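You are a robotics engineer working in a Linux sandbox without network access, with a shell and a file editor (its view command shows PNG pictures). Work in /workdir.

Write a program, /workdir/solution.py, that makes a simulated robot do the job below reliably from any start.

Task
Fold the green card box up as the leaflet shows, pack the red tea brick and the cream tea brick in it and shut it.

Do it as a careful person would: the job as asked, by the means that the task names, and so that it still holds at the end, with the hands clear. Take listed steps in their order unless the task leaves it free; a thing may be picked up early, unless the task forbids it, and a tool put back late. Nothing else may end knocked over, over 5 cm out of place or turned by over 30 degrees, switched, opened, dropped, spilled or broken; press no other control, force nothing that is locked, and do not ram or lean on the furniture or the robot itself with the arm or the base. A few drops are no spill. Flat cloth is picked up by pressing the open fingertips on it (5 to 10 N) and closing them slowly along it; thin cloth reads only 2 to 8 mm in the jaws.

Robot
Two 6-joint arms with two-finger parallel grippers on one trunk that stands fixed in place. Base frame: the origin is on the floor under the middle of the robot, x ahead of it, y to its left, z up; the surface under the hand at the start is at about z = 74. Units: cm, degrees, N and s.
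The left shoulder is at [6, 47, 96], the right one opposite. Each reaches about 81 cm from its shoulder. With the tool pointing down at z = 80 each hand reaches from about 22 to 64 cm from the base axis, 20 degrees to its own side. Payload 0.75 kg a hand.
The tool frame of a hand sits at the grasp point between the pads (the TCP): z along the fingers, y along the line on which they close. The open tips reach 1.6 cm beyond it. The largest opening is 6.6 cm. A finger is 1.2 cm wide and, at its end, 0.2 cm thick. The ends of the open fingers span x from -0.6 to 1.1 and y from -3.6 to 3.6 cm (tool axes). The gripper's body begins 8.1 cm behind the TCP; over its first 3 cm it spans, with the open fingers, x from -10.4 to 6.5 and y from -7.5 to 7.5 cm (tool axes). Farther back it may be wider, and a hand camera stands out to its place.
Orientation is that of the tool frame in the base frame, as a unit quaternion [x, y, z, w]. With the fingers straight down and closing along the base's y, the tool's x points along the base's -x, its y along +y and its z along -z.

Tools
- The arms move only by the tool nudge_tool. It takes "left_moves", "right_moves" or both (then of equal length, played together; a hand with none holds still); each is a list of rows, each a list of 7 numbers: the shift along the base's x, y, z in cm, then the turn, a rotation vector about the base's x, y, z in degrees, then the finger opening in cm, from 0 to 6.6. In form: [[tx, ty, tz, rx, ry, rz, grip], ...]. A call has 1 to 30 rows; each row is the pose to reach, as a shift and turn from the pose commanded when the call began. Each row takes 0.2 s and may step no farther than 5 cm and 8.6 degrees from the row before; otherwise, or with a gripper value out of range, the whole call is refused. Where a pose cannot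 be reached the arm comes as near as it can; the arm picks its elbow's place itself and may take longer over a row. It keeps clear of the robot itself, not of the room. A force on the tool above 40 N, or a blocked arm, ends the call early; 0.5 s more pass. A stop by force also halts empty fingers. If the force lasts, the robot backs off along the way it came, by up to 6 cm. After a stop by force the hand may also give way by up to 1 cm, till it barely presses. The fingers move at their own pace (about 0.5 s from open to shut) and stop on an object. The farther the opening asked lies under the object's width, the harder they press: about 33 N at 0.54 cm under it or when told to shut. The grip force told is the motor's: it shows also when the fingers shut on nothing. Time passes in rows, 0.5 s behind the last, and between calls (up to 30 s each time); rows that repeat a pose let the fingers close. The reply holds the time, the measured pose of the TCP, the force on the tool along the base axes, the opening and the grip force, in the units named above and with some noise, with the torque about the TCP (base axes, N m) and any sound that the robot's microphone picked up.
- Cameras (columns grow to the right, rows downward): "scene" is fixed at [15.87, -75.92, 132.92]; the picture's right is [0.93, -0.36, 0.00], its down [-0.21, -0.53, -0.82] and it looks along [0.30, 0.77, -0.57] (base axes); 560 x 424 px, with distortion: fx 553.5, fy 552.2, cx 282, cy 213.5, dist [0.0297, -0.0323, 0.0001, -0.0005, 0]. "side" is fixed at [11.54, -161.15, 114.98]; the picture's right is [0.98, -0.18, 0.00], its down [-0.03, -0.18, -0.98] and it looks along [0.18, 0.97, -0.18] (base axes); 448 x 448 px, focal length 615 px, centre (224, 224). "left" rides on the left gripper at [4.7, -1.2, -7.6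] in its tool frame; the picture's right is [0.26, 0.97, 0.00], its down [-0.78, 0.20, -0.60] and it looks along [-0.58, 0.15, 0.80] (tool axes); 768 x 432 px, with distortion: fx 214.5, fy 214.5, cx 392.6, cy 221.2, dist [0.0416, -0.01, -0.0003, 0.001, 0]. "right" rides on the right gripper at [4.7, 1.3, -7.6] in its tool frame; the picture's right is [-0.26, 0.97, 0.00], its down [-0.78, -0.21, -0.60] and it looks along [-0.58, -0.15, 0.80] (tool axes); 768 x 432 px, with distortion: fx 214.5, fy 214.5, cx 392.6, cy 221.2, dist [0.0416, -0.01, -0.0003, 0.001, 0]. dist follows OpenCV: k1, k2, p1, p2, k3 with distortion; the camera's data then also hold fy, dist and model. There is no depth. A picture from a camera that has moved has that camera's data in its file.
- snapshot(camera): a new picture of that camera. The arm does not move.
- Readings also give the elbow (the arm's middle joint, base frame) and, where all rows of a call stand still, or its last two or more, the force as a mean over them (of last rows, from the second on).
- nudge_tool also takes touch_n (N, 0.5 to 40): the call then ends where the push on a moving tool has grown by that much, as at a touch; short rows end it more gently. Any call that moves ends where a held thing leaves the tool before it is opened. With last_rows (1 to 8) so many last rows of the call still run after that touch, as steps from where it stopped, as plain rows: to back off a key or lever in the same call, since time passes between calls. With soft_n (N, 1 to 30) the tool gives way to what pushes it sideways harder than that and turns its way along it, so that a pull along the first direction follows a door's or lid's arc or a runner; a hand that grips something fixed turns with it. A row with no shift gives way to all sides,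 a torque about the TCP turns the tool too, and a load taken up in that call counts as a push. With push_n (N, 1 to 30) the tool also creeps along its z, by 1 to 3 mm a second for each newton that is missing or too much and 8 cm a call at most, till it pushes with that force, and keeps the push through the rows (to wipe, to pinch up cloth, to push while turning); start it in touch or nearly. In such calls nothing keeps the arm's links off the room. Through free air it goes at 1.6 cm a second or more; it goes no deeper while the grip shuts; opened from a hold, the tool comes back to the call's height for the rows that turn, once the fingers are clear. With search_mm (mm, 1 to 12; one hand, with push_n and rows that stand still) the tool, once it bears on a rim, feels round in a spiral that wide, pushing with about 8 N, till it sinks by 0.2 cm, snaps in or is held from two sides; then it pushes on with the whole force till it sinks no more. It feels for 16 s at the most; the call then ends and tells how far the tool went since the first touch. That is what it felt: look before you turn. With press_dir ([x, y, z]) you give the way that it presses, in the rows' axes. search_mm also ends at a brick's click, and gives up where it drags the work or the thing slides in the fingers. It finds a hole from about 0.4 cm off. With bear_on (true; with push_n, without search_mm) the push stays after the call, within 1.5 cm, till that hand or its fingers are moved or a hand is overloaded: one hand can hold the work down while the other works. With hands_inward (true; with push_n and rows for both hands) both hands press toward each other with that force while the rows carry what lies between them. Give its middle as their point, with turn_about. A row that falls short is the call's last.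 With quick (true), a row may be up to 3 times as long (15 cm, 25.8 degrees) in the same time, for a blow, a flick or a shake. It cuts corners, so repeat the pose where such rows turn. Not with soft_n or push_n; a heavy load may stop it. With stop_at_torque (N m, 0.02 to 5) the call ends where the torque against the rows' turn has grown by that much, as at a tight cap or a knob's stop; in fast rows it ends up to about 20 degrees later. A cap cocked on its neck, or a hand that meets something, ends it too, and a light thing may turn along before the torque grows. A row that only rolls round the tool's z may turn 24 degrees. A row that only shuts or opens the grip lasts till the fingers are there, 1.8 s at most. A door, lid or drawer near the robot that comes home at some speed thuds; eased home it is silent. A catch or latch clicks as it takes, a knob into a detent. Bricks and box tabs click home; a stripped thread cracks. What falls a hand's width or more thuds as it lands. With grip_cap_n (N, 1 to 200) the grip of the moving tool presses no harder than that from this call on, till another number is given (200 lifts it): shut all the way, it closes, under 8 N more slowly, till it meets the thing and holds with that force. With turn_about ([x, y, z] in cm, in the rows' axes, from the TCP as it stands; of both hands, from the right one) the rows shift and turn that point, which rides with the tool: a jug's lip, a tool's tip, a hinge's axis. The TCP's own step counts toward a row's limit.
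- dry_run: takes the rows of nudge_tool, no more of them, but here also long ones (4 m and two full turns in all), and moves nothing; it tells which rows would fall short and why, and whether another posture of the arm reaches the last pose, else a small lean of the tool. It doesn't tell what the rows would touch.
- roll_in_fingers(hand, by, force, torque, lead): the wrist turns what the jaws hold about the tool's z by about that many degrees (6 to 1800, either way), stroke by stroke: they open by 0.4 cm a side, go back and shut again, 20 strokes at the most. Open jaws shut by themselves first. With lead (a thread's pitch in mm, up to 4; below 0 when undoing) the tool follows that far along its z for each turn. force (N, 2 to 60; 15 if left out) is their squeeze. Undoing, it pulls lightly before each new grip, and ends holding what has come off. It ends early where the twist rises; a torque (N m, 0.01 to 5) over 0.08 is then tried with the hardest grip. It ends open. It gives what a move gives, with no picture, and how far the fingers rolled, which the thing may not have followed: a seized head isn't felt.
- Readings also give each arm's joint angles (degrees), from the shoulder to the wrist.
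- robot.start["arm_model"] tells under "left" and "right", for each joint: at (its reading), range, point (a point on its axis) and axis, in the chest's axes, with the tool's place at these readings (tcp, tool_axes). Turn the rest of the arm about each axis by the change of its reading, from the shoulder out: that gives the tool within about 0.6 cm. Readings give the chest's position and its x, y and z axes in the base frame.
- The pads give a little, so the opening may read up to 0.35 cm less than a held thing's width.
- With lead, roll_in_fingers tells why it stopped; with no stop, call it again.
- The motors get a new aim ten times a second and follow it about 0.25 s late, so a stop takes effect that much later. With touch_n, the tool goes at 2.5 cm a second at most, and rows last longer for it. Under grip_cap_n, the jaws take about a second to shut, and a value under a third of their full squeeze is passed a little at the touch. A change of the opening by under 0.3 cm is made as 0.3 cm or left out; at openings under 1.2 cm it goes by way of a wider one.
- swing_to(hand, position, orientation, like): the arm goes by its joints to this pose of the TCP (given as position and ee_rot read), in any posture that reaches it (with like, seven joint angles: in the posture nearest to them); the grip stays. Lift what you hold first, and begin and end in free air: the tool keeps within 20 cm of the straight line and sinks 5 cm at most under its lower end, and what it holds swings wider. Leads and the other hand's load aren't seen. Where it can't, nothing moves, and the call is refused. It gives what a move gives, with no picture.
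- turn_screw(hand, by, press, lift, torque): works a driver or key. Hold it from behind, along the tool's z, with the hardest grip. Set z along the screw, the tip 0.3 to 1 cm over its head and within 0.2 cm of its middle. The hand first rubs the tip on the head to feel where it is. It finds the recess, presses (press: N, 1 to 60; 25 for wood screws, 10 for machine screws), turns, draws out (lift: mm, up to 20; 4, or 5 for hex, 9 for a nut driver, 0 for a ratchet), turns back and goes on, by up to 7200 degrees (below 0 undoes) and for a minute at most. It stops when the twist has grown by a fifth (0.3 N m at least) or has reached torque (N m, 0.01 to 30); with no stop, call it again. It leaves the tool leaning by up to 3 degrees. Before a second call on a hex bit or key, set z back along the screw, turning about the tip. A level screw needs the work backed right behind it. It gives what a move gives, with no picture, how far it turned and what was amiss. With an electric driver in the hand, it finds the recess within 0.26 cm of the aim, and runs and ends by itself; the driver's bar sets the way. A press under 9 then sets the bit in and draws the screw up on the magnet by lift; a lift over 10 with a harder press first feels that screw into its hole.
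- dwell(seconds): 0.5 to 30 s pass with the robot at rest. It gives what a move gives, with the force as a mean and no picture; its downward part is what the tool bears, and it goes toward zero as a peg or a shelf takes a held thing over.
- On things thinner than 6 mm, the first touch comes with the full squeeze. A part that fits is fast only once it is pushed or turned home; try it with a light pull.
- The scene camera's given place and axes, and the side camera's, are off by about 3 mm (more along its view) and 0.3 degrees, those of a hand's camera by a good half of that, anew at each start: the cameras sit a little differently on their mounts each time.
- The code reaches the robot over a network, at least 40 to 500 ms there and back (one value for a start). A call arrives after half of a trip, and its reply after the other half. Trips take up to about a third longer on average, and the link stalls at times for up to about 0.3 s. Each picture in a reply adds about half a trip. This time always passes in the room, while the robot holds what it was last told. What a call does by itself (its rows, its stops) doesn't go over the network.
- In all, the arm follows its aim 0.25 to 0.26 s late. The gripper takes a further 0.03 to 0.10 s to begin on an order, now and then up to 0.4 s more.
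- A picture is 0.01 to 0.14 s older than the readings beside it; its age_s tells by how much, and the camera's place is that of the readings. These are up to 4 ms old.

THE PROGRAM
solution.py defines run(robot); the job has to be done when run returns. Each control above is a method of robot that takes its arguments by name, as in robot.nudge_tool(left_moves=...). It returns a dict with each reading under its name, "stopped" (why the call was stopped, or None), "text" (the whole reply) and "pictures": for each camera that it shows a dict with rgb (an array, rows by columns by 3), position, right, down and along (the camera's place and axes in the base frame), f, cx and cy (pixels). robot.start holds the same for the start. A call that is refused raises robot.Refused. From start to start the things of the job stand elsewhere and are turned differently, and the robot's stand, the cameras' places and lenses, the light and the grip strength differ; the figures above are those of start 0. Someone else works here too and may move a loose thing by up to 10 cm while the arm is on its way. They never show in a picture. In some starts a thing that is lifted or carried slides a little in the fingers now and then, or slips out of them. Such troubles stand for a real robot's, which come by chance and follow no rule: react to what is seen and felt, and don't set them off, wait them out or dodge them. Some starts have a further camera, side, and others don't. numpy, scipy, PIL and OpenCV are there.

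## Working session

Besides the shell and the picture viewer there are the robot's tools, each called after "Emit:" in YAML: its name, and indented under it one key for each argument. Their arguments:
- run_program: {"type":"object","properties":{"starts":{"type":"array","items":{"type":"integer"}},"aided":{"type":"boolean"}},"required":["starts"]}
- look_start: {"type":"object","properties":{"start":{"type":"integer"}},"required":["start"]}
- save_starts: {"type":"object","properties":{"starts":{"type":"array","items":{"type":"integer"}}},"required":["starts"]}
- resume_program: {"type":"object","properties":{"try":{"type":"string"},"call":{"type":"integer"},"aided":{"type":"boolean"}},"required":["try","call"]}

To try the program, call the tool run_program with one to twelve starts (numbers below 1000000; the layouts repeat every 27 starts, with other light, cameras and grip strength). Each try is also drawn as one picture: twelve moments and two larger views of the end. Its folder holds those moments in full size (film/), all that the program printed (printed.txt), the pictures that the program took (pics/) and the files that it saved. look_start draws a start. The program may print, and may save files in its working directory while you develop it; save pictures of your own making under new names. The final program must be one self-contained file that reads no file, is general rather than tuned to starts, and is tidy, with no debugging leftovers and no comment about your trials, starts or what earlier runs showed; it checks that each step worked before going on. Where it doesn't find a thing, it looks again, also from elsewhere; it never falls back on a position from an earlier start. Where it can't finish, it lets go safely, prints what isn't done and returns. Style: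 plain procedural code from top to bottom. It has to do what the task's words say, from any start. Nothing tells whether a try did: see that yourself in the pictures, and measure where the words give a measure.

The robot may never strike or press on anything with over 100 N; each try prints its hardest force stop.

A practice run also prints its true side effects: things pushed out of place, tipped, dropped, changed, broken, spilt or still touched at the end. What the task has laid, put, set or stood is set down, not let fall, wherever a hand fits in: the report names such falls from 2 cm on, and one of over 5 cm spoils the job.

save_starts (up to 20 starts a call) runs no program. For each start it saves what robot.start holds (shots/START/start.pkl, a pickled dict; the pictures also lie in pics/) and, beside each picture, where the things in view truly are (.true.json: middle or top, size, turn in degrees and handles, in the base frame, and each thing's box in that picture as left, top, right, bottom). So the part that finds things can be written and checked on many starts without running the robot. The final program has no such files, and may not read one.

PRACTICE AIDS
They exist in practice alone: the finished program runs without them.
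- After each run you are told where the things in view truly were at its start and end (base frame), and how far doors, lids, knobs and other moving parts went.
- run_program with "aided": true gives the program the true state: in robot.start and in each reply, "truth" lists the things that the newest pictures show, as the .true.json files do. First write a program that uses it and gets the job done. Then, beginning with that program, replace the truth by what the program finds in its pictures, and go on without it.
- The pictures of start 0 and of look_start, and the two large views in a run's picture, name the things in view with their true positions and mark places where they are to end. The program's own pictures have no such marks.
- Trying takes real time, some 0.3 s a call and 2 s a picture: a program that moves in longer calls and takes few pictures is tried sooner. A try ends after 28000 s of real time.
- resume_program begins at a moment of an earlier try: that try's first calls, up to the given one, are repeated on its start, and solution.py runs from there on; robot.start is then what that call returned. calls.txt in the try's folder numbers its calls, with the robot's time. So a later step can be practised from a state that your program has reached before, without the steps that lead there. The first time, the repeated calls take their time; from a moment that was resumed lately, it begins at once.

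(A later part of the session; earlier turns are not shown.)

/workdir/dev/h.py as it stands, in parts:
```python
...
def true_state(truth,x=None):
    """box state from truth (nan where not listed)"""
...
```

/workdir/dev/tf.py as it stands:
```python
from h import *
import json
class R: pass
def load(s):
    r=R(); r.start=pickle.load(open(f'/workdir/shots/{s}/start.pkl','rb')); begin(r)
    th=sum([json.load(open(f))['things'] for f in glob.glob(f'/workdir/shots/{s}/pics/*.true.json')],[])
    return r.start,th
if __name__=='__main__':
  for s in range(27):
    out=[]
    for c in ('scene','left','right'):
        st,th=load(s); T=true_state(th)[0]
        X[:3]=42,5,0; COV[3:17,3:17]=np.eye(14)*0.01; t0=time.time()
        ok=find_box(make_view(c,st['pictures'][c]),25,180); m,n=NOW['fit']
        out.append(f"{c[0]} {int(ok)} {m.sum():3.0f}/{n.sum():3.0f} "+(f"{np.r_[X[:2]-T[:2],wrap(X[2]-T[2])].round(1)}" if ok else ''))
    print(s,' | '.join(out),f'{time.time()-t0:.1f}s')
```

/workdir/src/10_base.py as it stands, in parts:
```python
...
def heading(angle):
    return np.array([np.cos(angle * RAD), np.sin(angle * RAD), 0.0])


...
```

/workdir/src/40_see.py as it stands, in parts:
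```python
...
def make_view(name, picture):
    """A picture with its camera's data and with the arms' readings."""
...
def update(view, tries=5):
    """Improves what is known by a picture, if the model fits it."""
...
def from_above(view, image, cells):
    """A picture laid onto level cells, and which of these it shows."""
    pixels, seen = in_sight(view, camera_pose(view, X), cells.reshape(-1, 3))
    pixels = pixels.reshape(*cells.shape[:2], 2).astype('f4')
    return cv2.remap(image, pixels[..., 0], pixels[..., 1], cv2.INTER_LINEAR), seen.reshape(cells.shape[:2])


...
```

View /workdir/v.png

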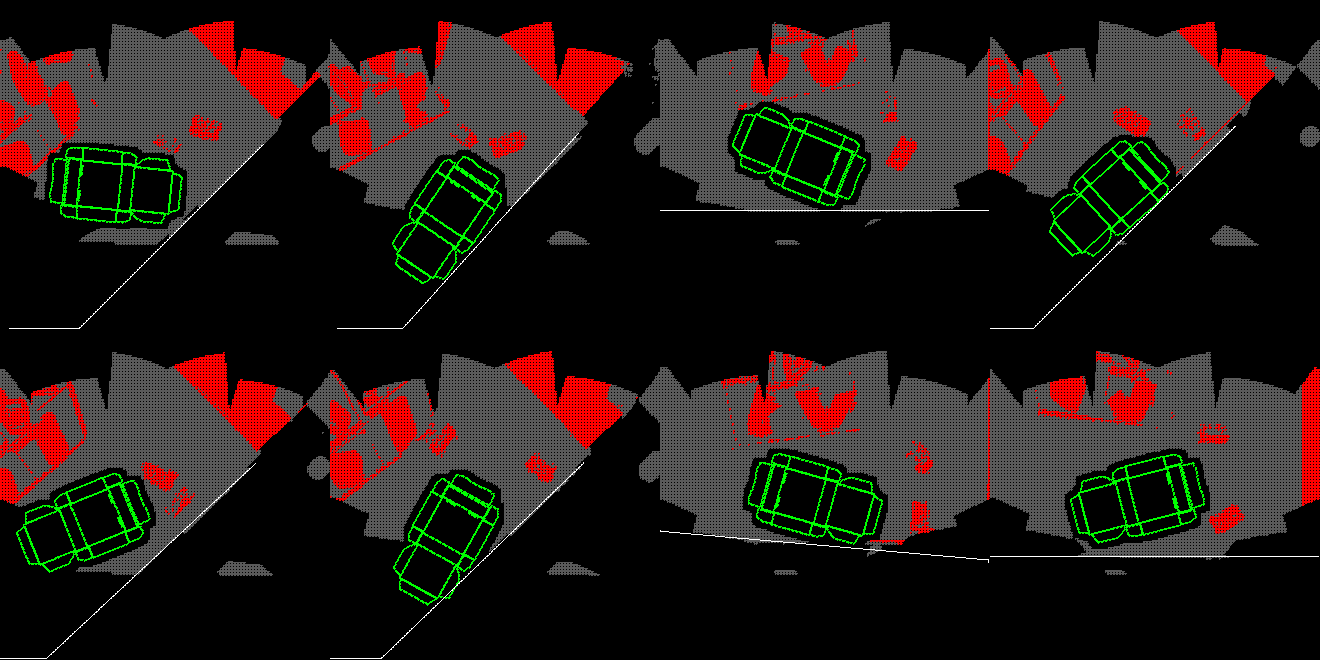

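```bash
cd /workdir/dev; python - <<'EOF'
from tf import *
ims=[]
for s,c in ((21,'scene'),(12,'left'),(17,'left')):
    st,th=load(s); t=[t for t in th if t['name']=='box leaflet'][0]; print(t)
    v=make_view(c,st['pictures'][c]); 
    if c!='scene':
        X[:3]=true_state(th)[0][:3]; COV[:17,:17]=np.eye(17)*1e-3; update(v)
    lean=t['tilt'] if t['tilt']<45 else 90-t['tilt']; lean=lean or 25
    a=heading(t['yaw']); n=heading(t['yaw']+90); up=EZ*np.cos(lean*RAD)+n*np.sin(lean*RAD)
    S,Hh=np.meshgrid(np.arange(-25,25,.1),np.arange(17,-17,-.1)); cells=np.array(t['centre'])+S[...,None]*a+Hh[...,None]*up
    im,seen=from_above(v,v['rgb'],cells); im=np.ascontiguousarray(im[:,:,::-1])
    for k in range(-20,21,5): cv2.putText(im,str(k),(250+k*10-4,12),0,.35,(0,0,255)); cv2.line(im,(250+k*10,14),(250+k*10,20),(0,0,255))
    for k in range(-15,16,5): cv2.putText(im,str(k),(0,170-k*10+3),0,.35,(0,0,255))
    ims.append(im)
cv2.imwrite('/workdir/v.png',np.hstack(ims))
EOF
```

```text
{'name': 'box leaflet', 'centre': [56.5, 48.4, 87.3], 'size': [42.0, 19.3, 26.5], 'yaw': -50.0, 'tilt': 0, 'foot_top_z': [74.0, 100.5], 'box': [288, 98, 448, 273]}
{'name': 'box leaflet', 'centre': [61.9, 37.9, 87.3], 'size': [42.0, 19.3, 26.5], 'yaw': -62.0, 'tilt': 0, 'foot_top_z': [74.0, 100.5], 'box': [310, 99, 448, 293]}
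{'name': 'box leaflet', 'centre': [55.4, 44.2, 87.3], 'size': [42.0, 19.3, 26.5], 'yaw': -47.0, 'tilt': 0, 'foot_top_z': [74.0, 100.5], 'box': [269, 108, 448, 285]}
```

View /workdir/v.png

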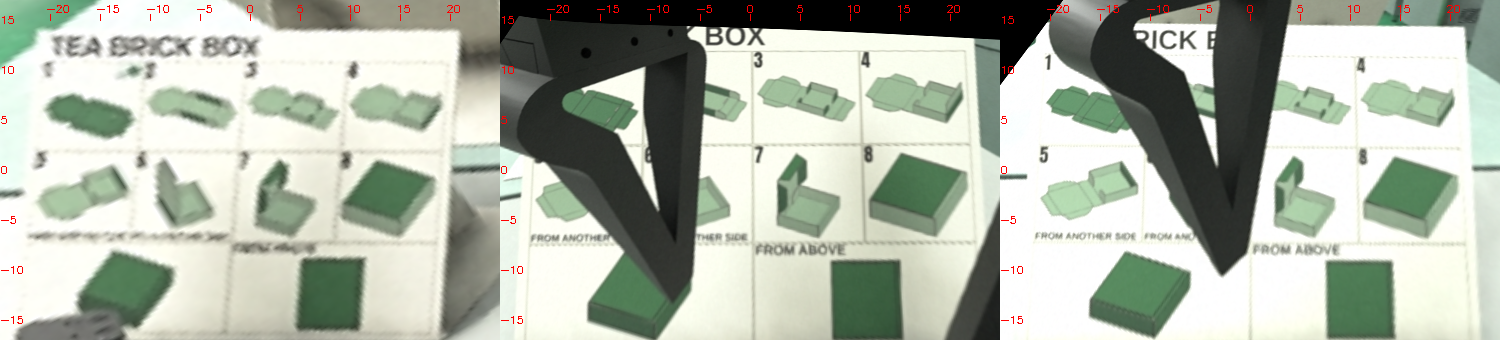

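```bash
cd /workdir/dev; python - <<'EOF'
from tf import *
ims=[]
for s,c,lean in ((21,'scene',28),(17,'left',28),(21,'scene',35)):
    st,th=load(s); t=[t for t in th if t['name']=='box leaflet'][0]
    v=make_view(c,st['pictures'][c]); 
    X[:3]=true_state(th)[0][:3]; COV[:17,:17]=np.eye(17)*1e-3; update(v)
    a=heading(t['yaw']); n=heading(t['yaw']+90); up=EZ*np.cos(lean*RAD)+n*np.sin(lean*RAD)
    S,Hh=np.meshgrid(np.arange(-25,25,.1),np.arange(34,-2,-.1)); cells=np.array([*t['centre'][:2],74])-n*9.5+S[...,None]*a+Hh[...,None]*up
    im,seen=from_above(v,v['rgb'],cells); im=np.ascontiguousarray(im[:,:,::-1]); g=from_above(v,v['green'],cells)[0]
    k,_,stat,cen=cv2.connectedComponentsWithStats((g>0.12).astype('u1')); print([(round(x/10-25,1),round(34-y/10,1)) for (x,y),q in zip(cen.tolist(),stat) if 1200<q[4]<8000])
    for k in range(-20,21,5): cv2.putText(im,str(k),(250+k*10-4,12),0,.35,(0,0,255)); cv2.line(im,(250+k*10,14),(250+k*10,20),(0,0,255))
    for k in range(0,31,5): cv2.putText(im,str(k),(0,340-k*10+3),0,.35,(0,0,255))
    ims.append(im)
cv2.imwrite('/workdir/v.png',np.hstack(ims))
EOF
```

```text
[(-21.3, 31.4), (15.5, 23.1), (-4.6, 23.1), (-14.7, 22.2), (4.5, 13.8), (15.2, 14.6), (-15.0, 14.5), (-10.2, 5.5), (9.9, 4.9)]
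[(5.3, 23.1), (14.9, 23.1), (-15.3, 22.5), (4.5, 13.8), (15.0, 14.4), (-15.0, 14.8), (-10.2, 5.5), (10.0, 4.9)]
[(-22.5, 32.3), (13.3, 22.8), (2.9, 22.8), (-7.2, 22.8), (-17.4, 21.9), (13.8, 14.3), (3.1, 13.5), (-16.7, 14.2), (-10.8, 5.4), (9.4, 4.8)]
```

View /workdir/v.png

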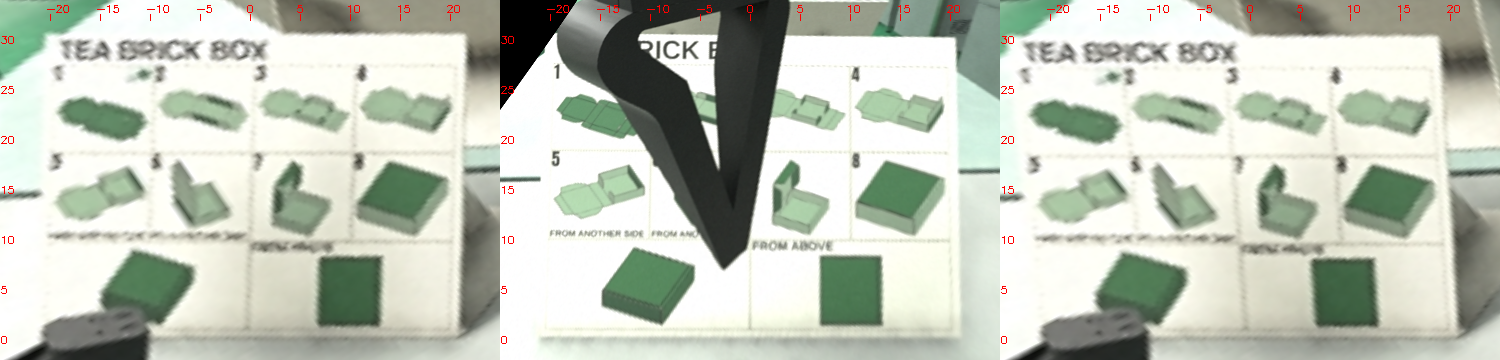

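```bash
cd /workdir && wc -l src/*.py dev/*.py && cat src/10_base.py src/20_arm.py
```

```text
    65 src/10_base.py
   211 src/20_arm.py
   131 src/30_box.py
   310 src/40_see.py
    55 src/42_find.py
    49 src/45_room.py
    62 src/50_moves.py
   154 src/60_fold.py
    80 src/62_ears.py
    26 src/65_carry.py
   139 src/70_front.py
    44 src/75_bricks.py
   104 src/80_lid.py
    39 dev/calib1.py
    16 dev/calib2.py
    36 dev/calib3.py
    22 dev/cam.py
    22 dev/contacts.py
    11 dev/exp.py
    30 dev/fric.py
    24 dev/fric2.py
    57 dev/geom.py
    79 dev/h.py
     7 dev/jtrace.py
    91 dev/lib.py
    17 dev/maps.py
   116 dev/old_60_fold.py
    28 dev/rec.py
    23 dev/show.py
    31 dev/stiff.py
     5 dev/sub.py
    12 dev/t1.py
     6 dev/t10.py
    12 dev/t11.py
    13 dev/t12.py
    15 dev/t2.py
    13 dev/t3.py
    11 dev/t4.py
    10 dev/t5.py
     9 dev/t6.py
    10 dev/t7.py
    21 dev/t8.py
     7 dev/t9.py
    16 dev/tf.py
     9 dev/trace.py
     4 dev/ts.py
    16 dev/tt.py
    23 dev/tv.py
   111 dev/vis.py
  2402 total
"""Folds the green card box as the leaflet shows, packs the two tea bricks and shuts it.

Lengths are in cm, angles in degrees, forces in N.  Places on the box are given as (u, v, h):
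u toward its front wall, v along that wall, h above the table.
"""
import re

import cv2
import numpy as np
from scipy.ndimage import maximum_filter1d
from scipy.spatial.transform import Rotation

TABLE = 74.0
HANDS = ('left', 'right')
EX, EY, EZ = np.eye(3)
RAD = np.pi / 180

# What is known: box pose and crease angles, each arm's joint offsets, each camera's mounting error.
BOX = slice(0, 17)
OFFSET = {'left': slice(17, 23), 'right': slice(23, 29)}
MOUNT = {name: slice(29 + 6 * k, 35 + 6 * k) for k, name in enumerate(('left', 'right', 'scene', 'side'))}
X = np.zeros(53)
COV = np.zeros((53, 53))
NOW = {}
ARM = {hand: {} for hand in HANDS}


class GiveUp(Exception):
    """A step that could not be done."""


# ---------------------------------------------------------------- geometry

def unit(v):
    return np.asarray(v, float) / np.linalg.norm(v)


def turn(vector):
    return cv2.Rodrigues(np.asarray(vector, float) * RAD)[0]


def turn_of(M):
    return Rotation.from_matrix(M).as_rotvec() / RAD


def wrap(angle):
    return (angle + 180) % 360 - 180


def heading(angle):
    return np.array([np.cos(angle * RAD), np.sin(angle * RAD), 0.0])


def axes(along, jaws):
    """Tool axes with the fingers along one direction, closing as near as can be along the other."""
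    z = unit(along)
    y = unit(jaws - z * (jaws @ z))
    return np.column_stack([np.cross(y, z), y, z])


def leaning(azimuth, tilt, roll=0):
    """Fingers tilted from straight down toward an azimuth; at roll 0 the camera is on the low side."""
    return turn(EZ * azimuth) @ turn(-EY * tilt) @ np.diag([-1.0, 1, -1]) @ turn(EZ * roll)


# ---------------------------------------------------------------- the arms

UPPER_ARM, FOREARM, HAND, ELBOW_SET = 30.59, 30.0, 20.0, 11.31
STIFFNESS = np.array([90, 310, 280, 75, 105, 23]) * RAD   # N m a degree
FRICTION = np.array([0.17, 0.75, 0.48, 0.08, 0.08, 0.25])  # degrees that a joint trails its command
JOINT_LOW = np.array([-170, -95, 20, -150, 12, -168])
JOINT_HIGH = np.array([170, 64, 160, 150, 120, 168])
WRIST_TO_TOOL = np.array([[0, 0, 1.0], [0, 1, 0], [-1, 0, 0]])


def joints(hand, p, M):
    """Joint angles for a tool pose; beyond reach they are those of the stretched arm."""
    w = p - HAND * M[:, 2] - ARM[hand]['shoulder']
    out, far = np.hypot(w[0], w[1]), min(np.linalg.norm(w), UPPER_ARM + FOREARM - 1e-3)
    waist = np.arctan2(w[1], w[0]) / RAD
    rise = np.arctan2(w[2], out) + np.arccos((UPPER_ARM ** 2 + far ** 2 - FOREARM ** 2) / (2 * UPPER_ARM * far))
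    pitch = np.arctan2(w[2] - UPPER_ARM * np.sin(rise), out - UPPER_ARM * np.cos(rise)) / RAD
    shoulder = 90 - rise / RAD - ELBOW_SET
    N = (turn(EZ * waist) @ turn(-EY * pitch)).T @ M @ WRIST_TO_TOOL.T
    wrist = np.array([np.arctan2(N[1, 0], -N[2, 0]), np.arccos(np.clip(N[0, 0], -1, 1)), np.arctan2(N[0, 1], N[0, 2])])
    return np.r_[waist, shoulder, 90 - pitch - shoulder, wrist / RAD]


def chain(hand, q):
    """Tool pose, and each joint's axis and a point on it."""
    shoulder = ARM[hand]['shoulder']
    A = turn(EZ * q[0])
    elbow = shoulder + UPPER_ARM * (A @ turn(EY * (q[1] + ELBOW_SET)))[:, 2]
    B = A @ turn(EY * (q[1] + q[2] - 90)) @ turn(EX * q[3])
    wrist = elbow + FOREARM * B[:, 0]
    M = B @ turn(EY * q[4]) @ turn(EX * q[5]) @ WRIST_TO_TOOL
    return (wrist + HAND * M[:, 2], M, np.array([EZ, A[:, 1], A[:, 1], B[:, 0], B[:, 1], M[:, 2]]),
            np.array([shoulder, shoulder, elbow, wrist, wrist, wrist]))


def margin(hand, way):
    """Degrees left to the nearest joint limit along a way through (place, axes, ...)."""
    q = np.unwrap([joints(hand, p, M) for p, M, *_ in way], period=360, axis=0)
    return min((q - JOINT_LOW).min(), (JOINT_HIGH - q).min())


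def give(hand, q, force):
    """How far the joints yield when the pushing spot of the tool pushes with a force."""
    p, M, axis, point = chain(hand, q)
    return np.cross(axis, p + M @ ARM[hand]['spot'] - point) @ force / 100 / STIFFNESS


def sag(hand, q):
    _, M, _, point = chain(hand, q)
    out = (point[[2, 3]] - point[0]) @ heading(q[0])
    hand_out = out[1] + 10 * M[:, 2] @ heading(q[0])
    return np.array([0, 0.018 * out[0] + 0.015 * hand_out, 0.018 * (hand_out - out[0]), 0, 0, 0])


def read_joints(hand):
    reply = NOW['reply']
    return joints(hand, np.array(reply[hand + '_position']), Rotation.from_quat(reply[hand + '_ee_rot']).as_matrix())


def tool(hand):
    """Where the tool truly is."""
    return chain(hand, read_joints(hand) + X[OFFSET[hand]])[:2]


def opening(hand):
    return NOW['reply'][hand + '_grip_width']


def forget_command(hand):
    """Takes up the pose where the arm stands as the one aimed at."""
    q = read_joints(hand)
    ARM[hand].update(aim=q, slack=np.zeros(6), trim=np.zeros(6), push=np.zeros(3),
                     command=chain(hand, q - sag(hand, q))[:2], unsure=np.diag([0.5] * 3 + [0.8] * 3) ** 2)


def recall_command(hand):
    """After a move through free air: corrects the copy kept of the commanded pose by where the arm came to."""
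    arm = ARM[hand]
    (p, M), read = arm['command'], read_joints(hand)
    q = joints(hand, p, M)
    _, _, axis, point = chain(hand, q)
    change = np.linalg.inv(np.vstack([np.cross(axis, p - point).T * RAD, M.T @ axis.T]))
    noise = np.diag(0.25 + FRICTION * (1.3 - np.abs(arm['slack']))) ** 2
    gain = arm['unsure'] @ change.T @ np.linalg.inv(change @ arm['unsure'] @ change.T + noise)
    step = gain @ wrap(read - q - sag(hand, read) + FRICTION * arm['slack'])
    arm['command'] = p + step[:3], M @ turn(step[3:])
    arm['unsure'] = arm['unsure'] - gain @ change @ arm['unsure'] + np.diag([0.02] * 3 + [0.04] * 3) ** 2


def command_for(hand, q, push):
    """The pose to command so that the arm, with its sag and friction, comes to q and pushes as asked."""
    arm = ARM[hand]
    load = give(hand, q, push)
    step = q - arm['aim'] + load - give(hand, q, arm['push'])
    arm['slack'] = np.clip(arm['slack'] + step / 0.06, -1, 1)
    arm['aim'], arm['push'] = q, push
    slack = np.where(arm['slack'] * load < -0.1, 0, arm['slack'])
    return chain(hand, q + load + arm['trim'] + FRICTION * slack - sag(hand, q))[:2]


def send(hand, poses, carrying=False, **options):
    """Plays a list of (place, axes, opening). False if it was ended early."""
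    arm = ARM[hand]
    while poses:
        p0, M0 = arm['command']
        rows = [[float(value) for value in (*(p - p0), *turn_of(M @ M0.T), np.clip(grip, 0, 6.6))]
                for p, M, grip in poses[:30]]
        reply = NOW['reply'] = NOW['robot'].nudge_tool(**{hand + '_moves': rows}, **options)
        NOW['clicks'] = NOW.get('clicks', 0) + ''.join(re.findall('heard:.*', reply['text'])).count('click')
        p, M, arm['grip'] = poses[len(rows) - 1]
        arm['command'] = p, M
        lost = re.search(r'row (\d+).*left the tool', reply['stopped'] or '')
        if lost and not carrying:
            kept = {key: arm[key] for key in ('aim', 'slack', 'push')}
            forget_command(hand)
            arm.update(kept)
            poses = poses[min(int(lost[1]), len(poses) - 1):]
            poses = between((*arm['command'], poses[0][2]), poses[0], 4.8, 8.4) + poses[1:]
        elif reply['stopped'] or 'out of reach' in reply['text']:
            forget_command(hand)
            return False
        else:
            poses = poses[30:]
    return True


def between(a, b, pace, spin):
    """Evenly spaced (place, axes, opening) from just after a up to b."""
    rotation = turn_of(b[1] @ a[1].T)
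    count = int(np.ceil(max(np.linalg.norm(b[0] - a[0]) / pace, np.linalg.norm(rotation) / spin, 1)))
    return [(a[0] + (b[0] - a[0]) * f, turn(rotation * f) @ a[1], a[2] + (b[2] - a[2]) * f)
            for f in np.arange(1, count + 1) / count]


def aimed(hand):
    """The true pose and the opening that were last aimed at."""
    return (*chain(hand, ARM[hand]['aim'] + X[OFFSET[hand]])[:2], ARM[hand]['grip'])


def run_joints(hand, path, push=None, rest=1, **options):
    """Runs along a list of (true joint angles, opening) while the push goes over to the new one."""
    arm = ARM[hand]
    old, new = arm['push'], arm['push'] if push is None else np.asarray(push, float)
    poses = [(*arm['command'], arm['grip'])]
    for k, (q, grip) in enumerate(path):
        force = old + (new - old) * (k + 1) / len(path)
        poses += between(poses[-1], (*command_for(hand, q - X[OFFSET[hand]], force), grip), 4.8, 8.4)
    return send(hand, poses[1:] + poses[-1:] * rest, **options)


def follow(hand, way, pace=1.5, spin=5.0, **options):
    """Runs in straight lines through true (place, axes, opening); None keeps the one before."""
    poses = [aimed(hand)]
    for stop in way:
        stop = [old if new is None else new for old, new in zip(poses[-1], stop)]
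        lowest = min((stop[0] + stop[1] @ tip_of(side, max(stop[2], 0)))[2] for side in (1, -1))
        stop[0] = stop[0] + EZ * max(TABLE - 0.5 - lowest, 0)
        poses += between(poses[-1], stop, pace, spin)
    return run_joints(hand, [(joints(hand, p, M), grip) for p, M, grip in poses[1:]], **options)


def go(hand, p=None, M=None, grip=None, **options):
    return follow(hand, [(p, M, grip)], **options)


def shift(hand, by, **options):
    return go(hand, aimed(hand)[0] + by, **options)


def settle(hand, within=0.12, tries=3):
    """Corrects the command till the tool stands where it was aimed; each joint comes in again from the same side."""
    arm = ARM[hand]
    for _ in range(tries):
        goal, (p, M) = aimed(hand), tool(hand)
        error = wrap(arm['aim'] - read_joints(hand))
        if np.linalg.norm(goal[0] - p) < within and np.linalg.norm(turn_of(goal[1] @ M.T)) < 8 * within:
            return True
        if np.abs(error).max() > 3:
            forget_command(hand)
            go(hand, *goal)
            continue
        arm['trim'] = np.clip(arm['trim'] + error, -2.5, 2.5)
        q, back = joints(hand, *goal[:2]), np.where(arm['slack'] < 0, 0.3, -0.3)
        run_joints(hand, [(q + back * f, goal[2]) for f in (1, 1, 0.5, 0)])
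    return np.linalg.norm(aimed(hand)[0] - tool(hand)[0]) < 3 * within


def swing(hand, p, M, grip=None):
    """Goes by the joints, which is for free air."""
    start, goal = ARM[hand]['aim'] + X[OFFSET[hand]], joints(hand, p, M)
    count = int(np.ceil((np.abs(goal - start) / [3, 3, 4, 7, 7, 8]).max() + 1e-6))
    grip = ARM[hand]['grip'] if grip is None else grip
    ARM[hand]['trim'] = np.zeros(6)
    done = run_joints(hand, [(start + (goal - start) * f, grip) for f in np.arange(1, count + 1) / count], push=(0, 0, 0))
    if done:
        recall_command(hand)
    return done


def begin(robot):
    start = robot.start
    NOW.update(robot=robot, reply=start)
    for hand in HANDS:
        ARM[hand].update(shoulder=np.array(start['chest position']) + start['arm_model'][hand]['point'][1], grip=6.6,
                         spot=np.zeros(3))
        forget_command(hand)
    X[:] = 0
    COV[:] = np.diag(np.r_[np.ones(17), [0.7, 0.6, 0.7, 1.5, 1.0, 1.8] * 2,
                           ([0.17] * 3 + [0.18] * 3) * 2, ([0.4] * 3 + [0.3] * 3) * 2] ** 2)
```

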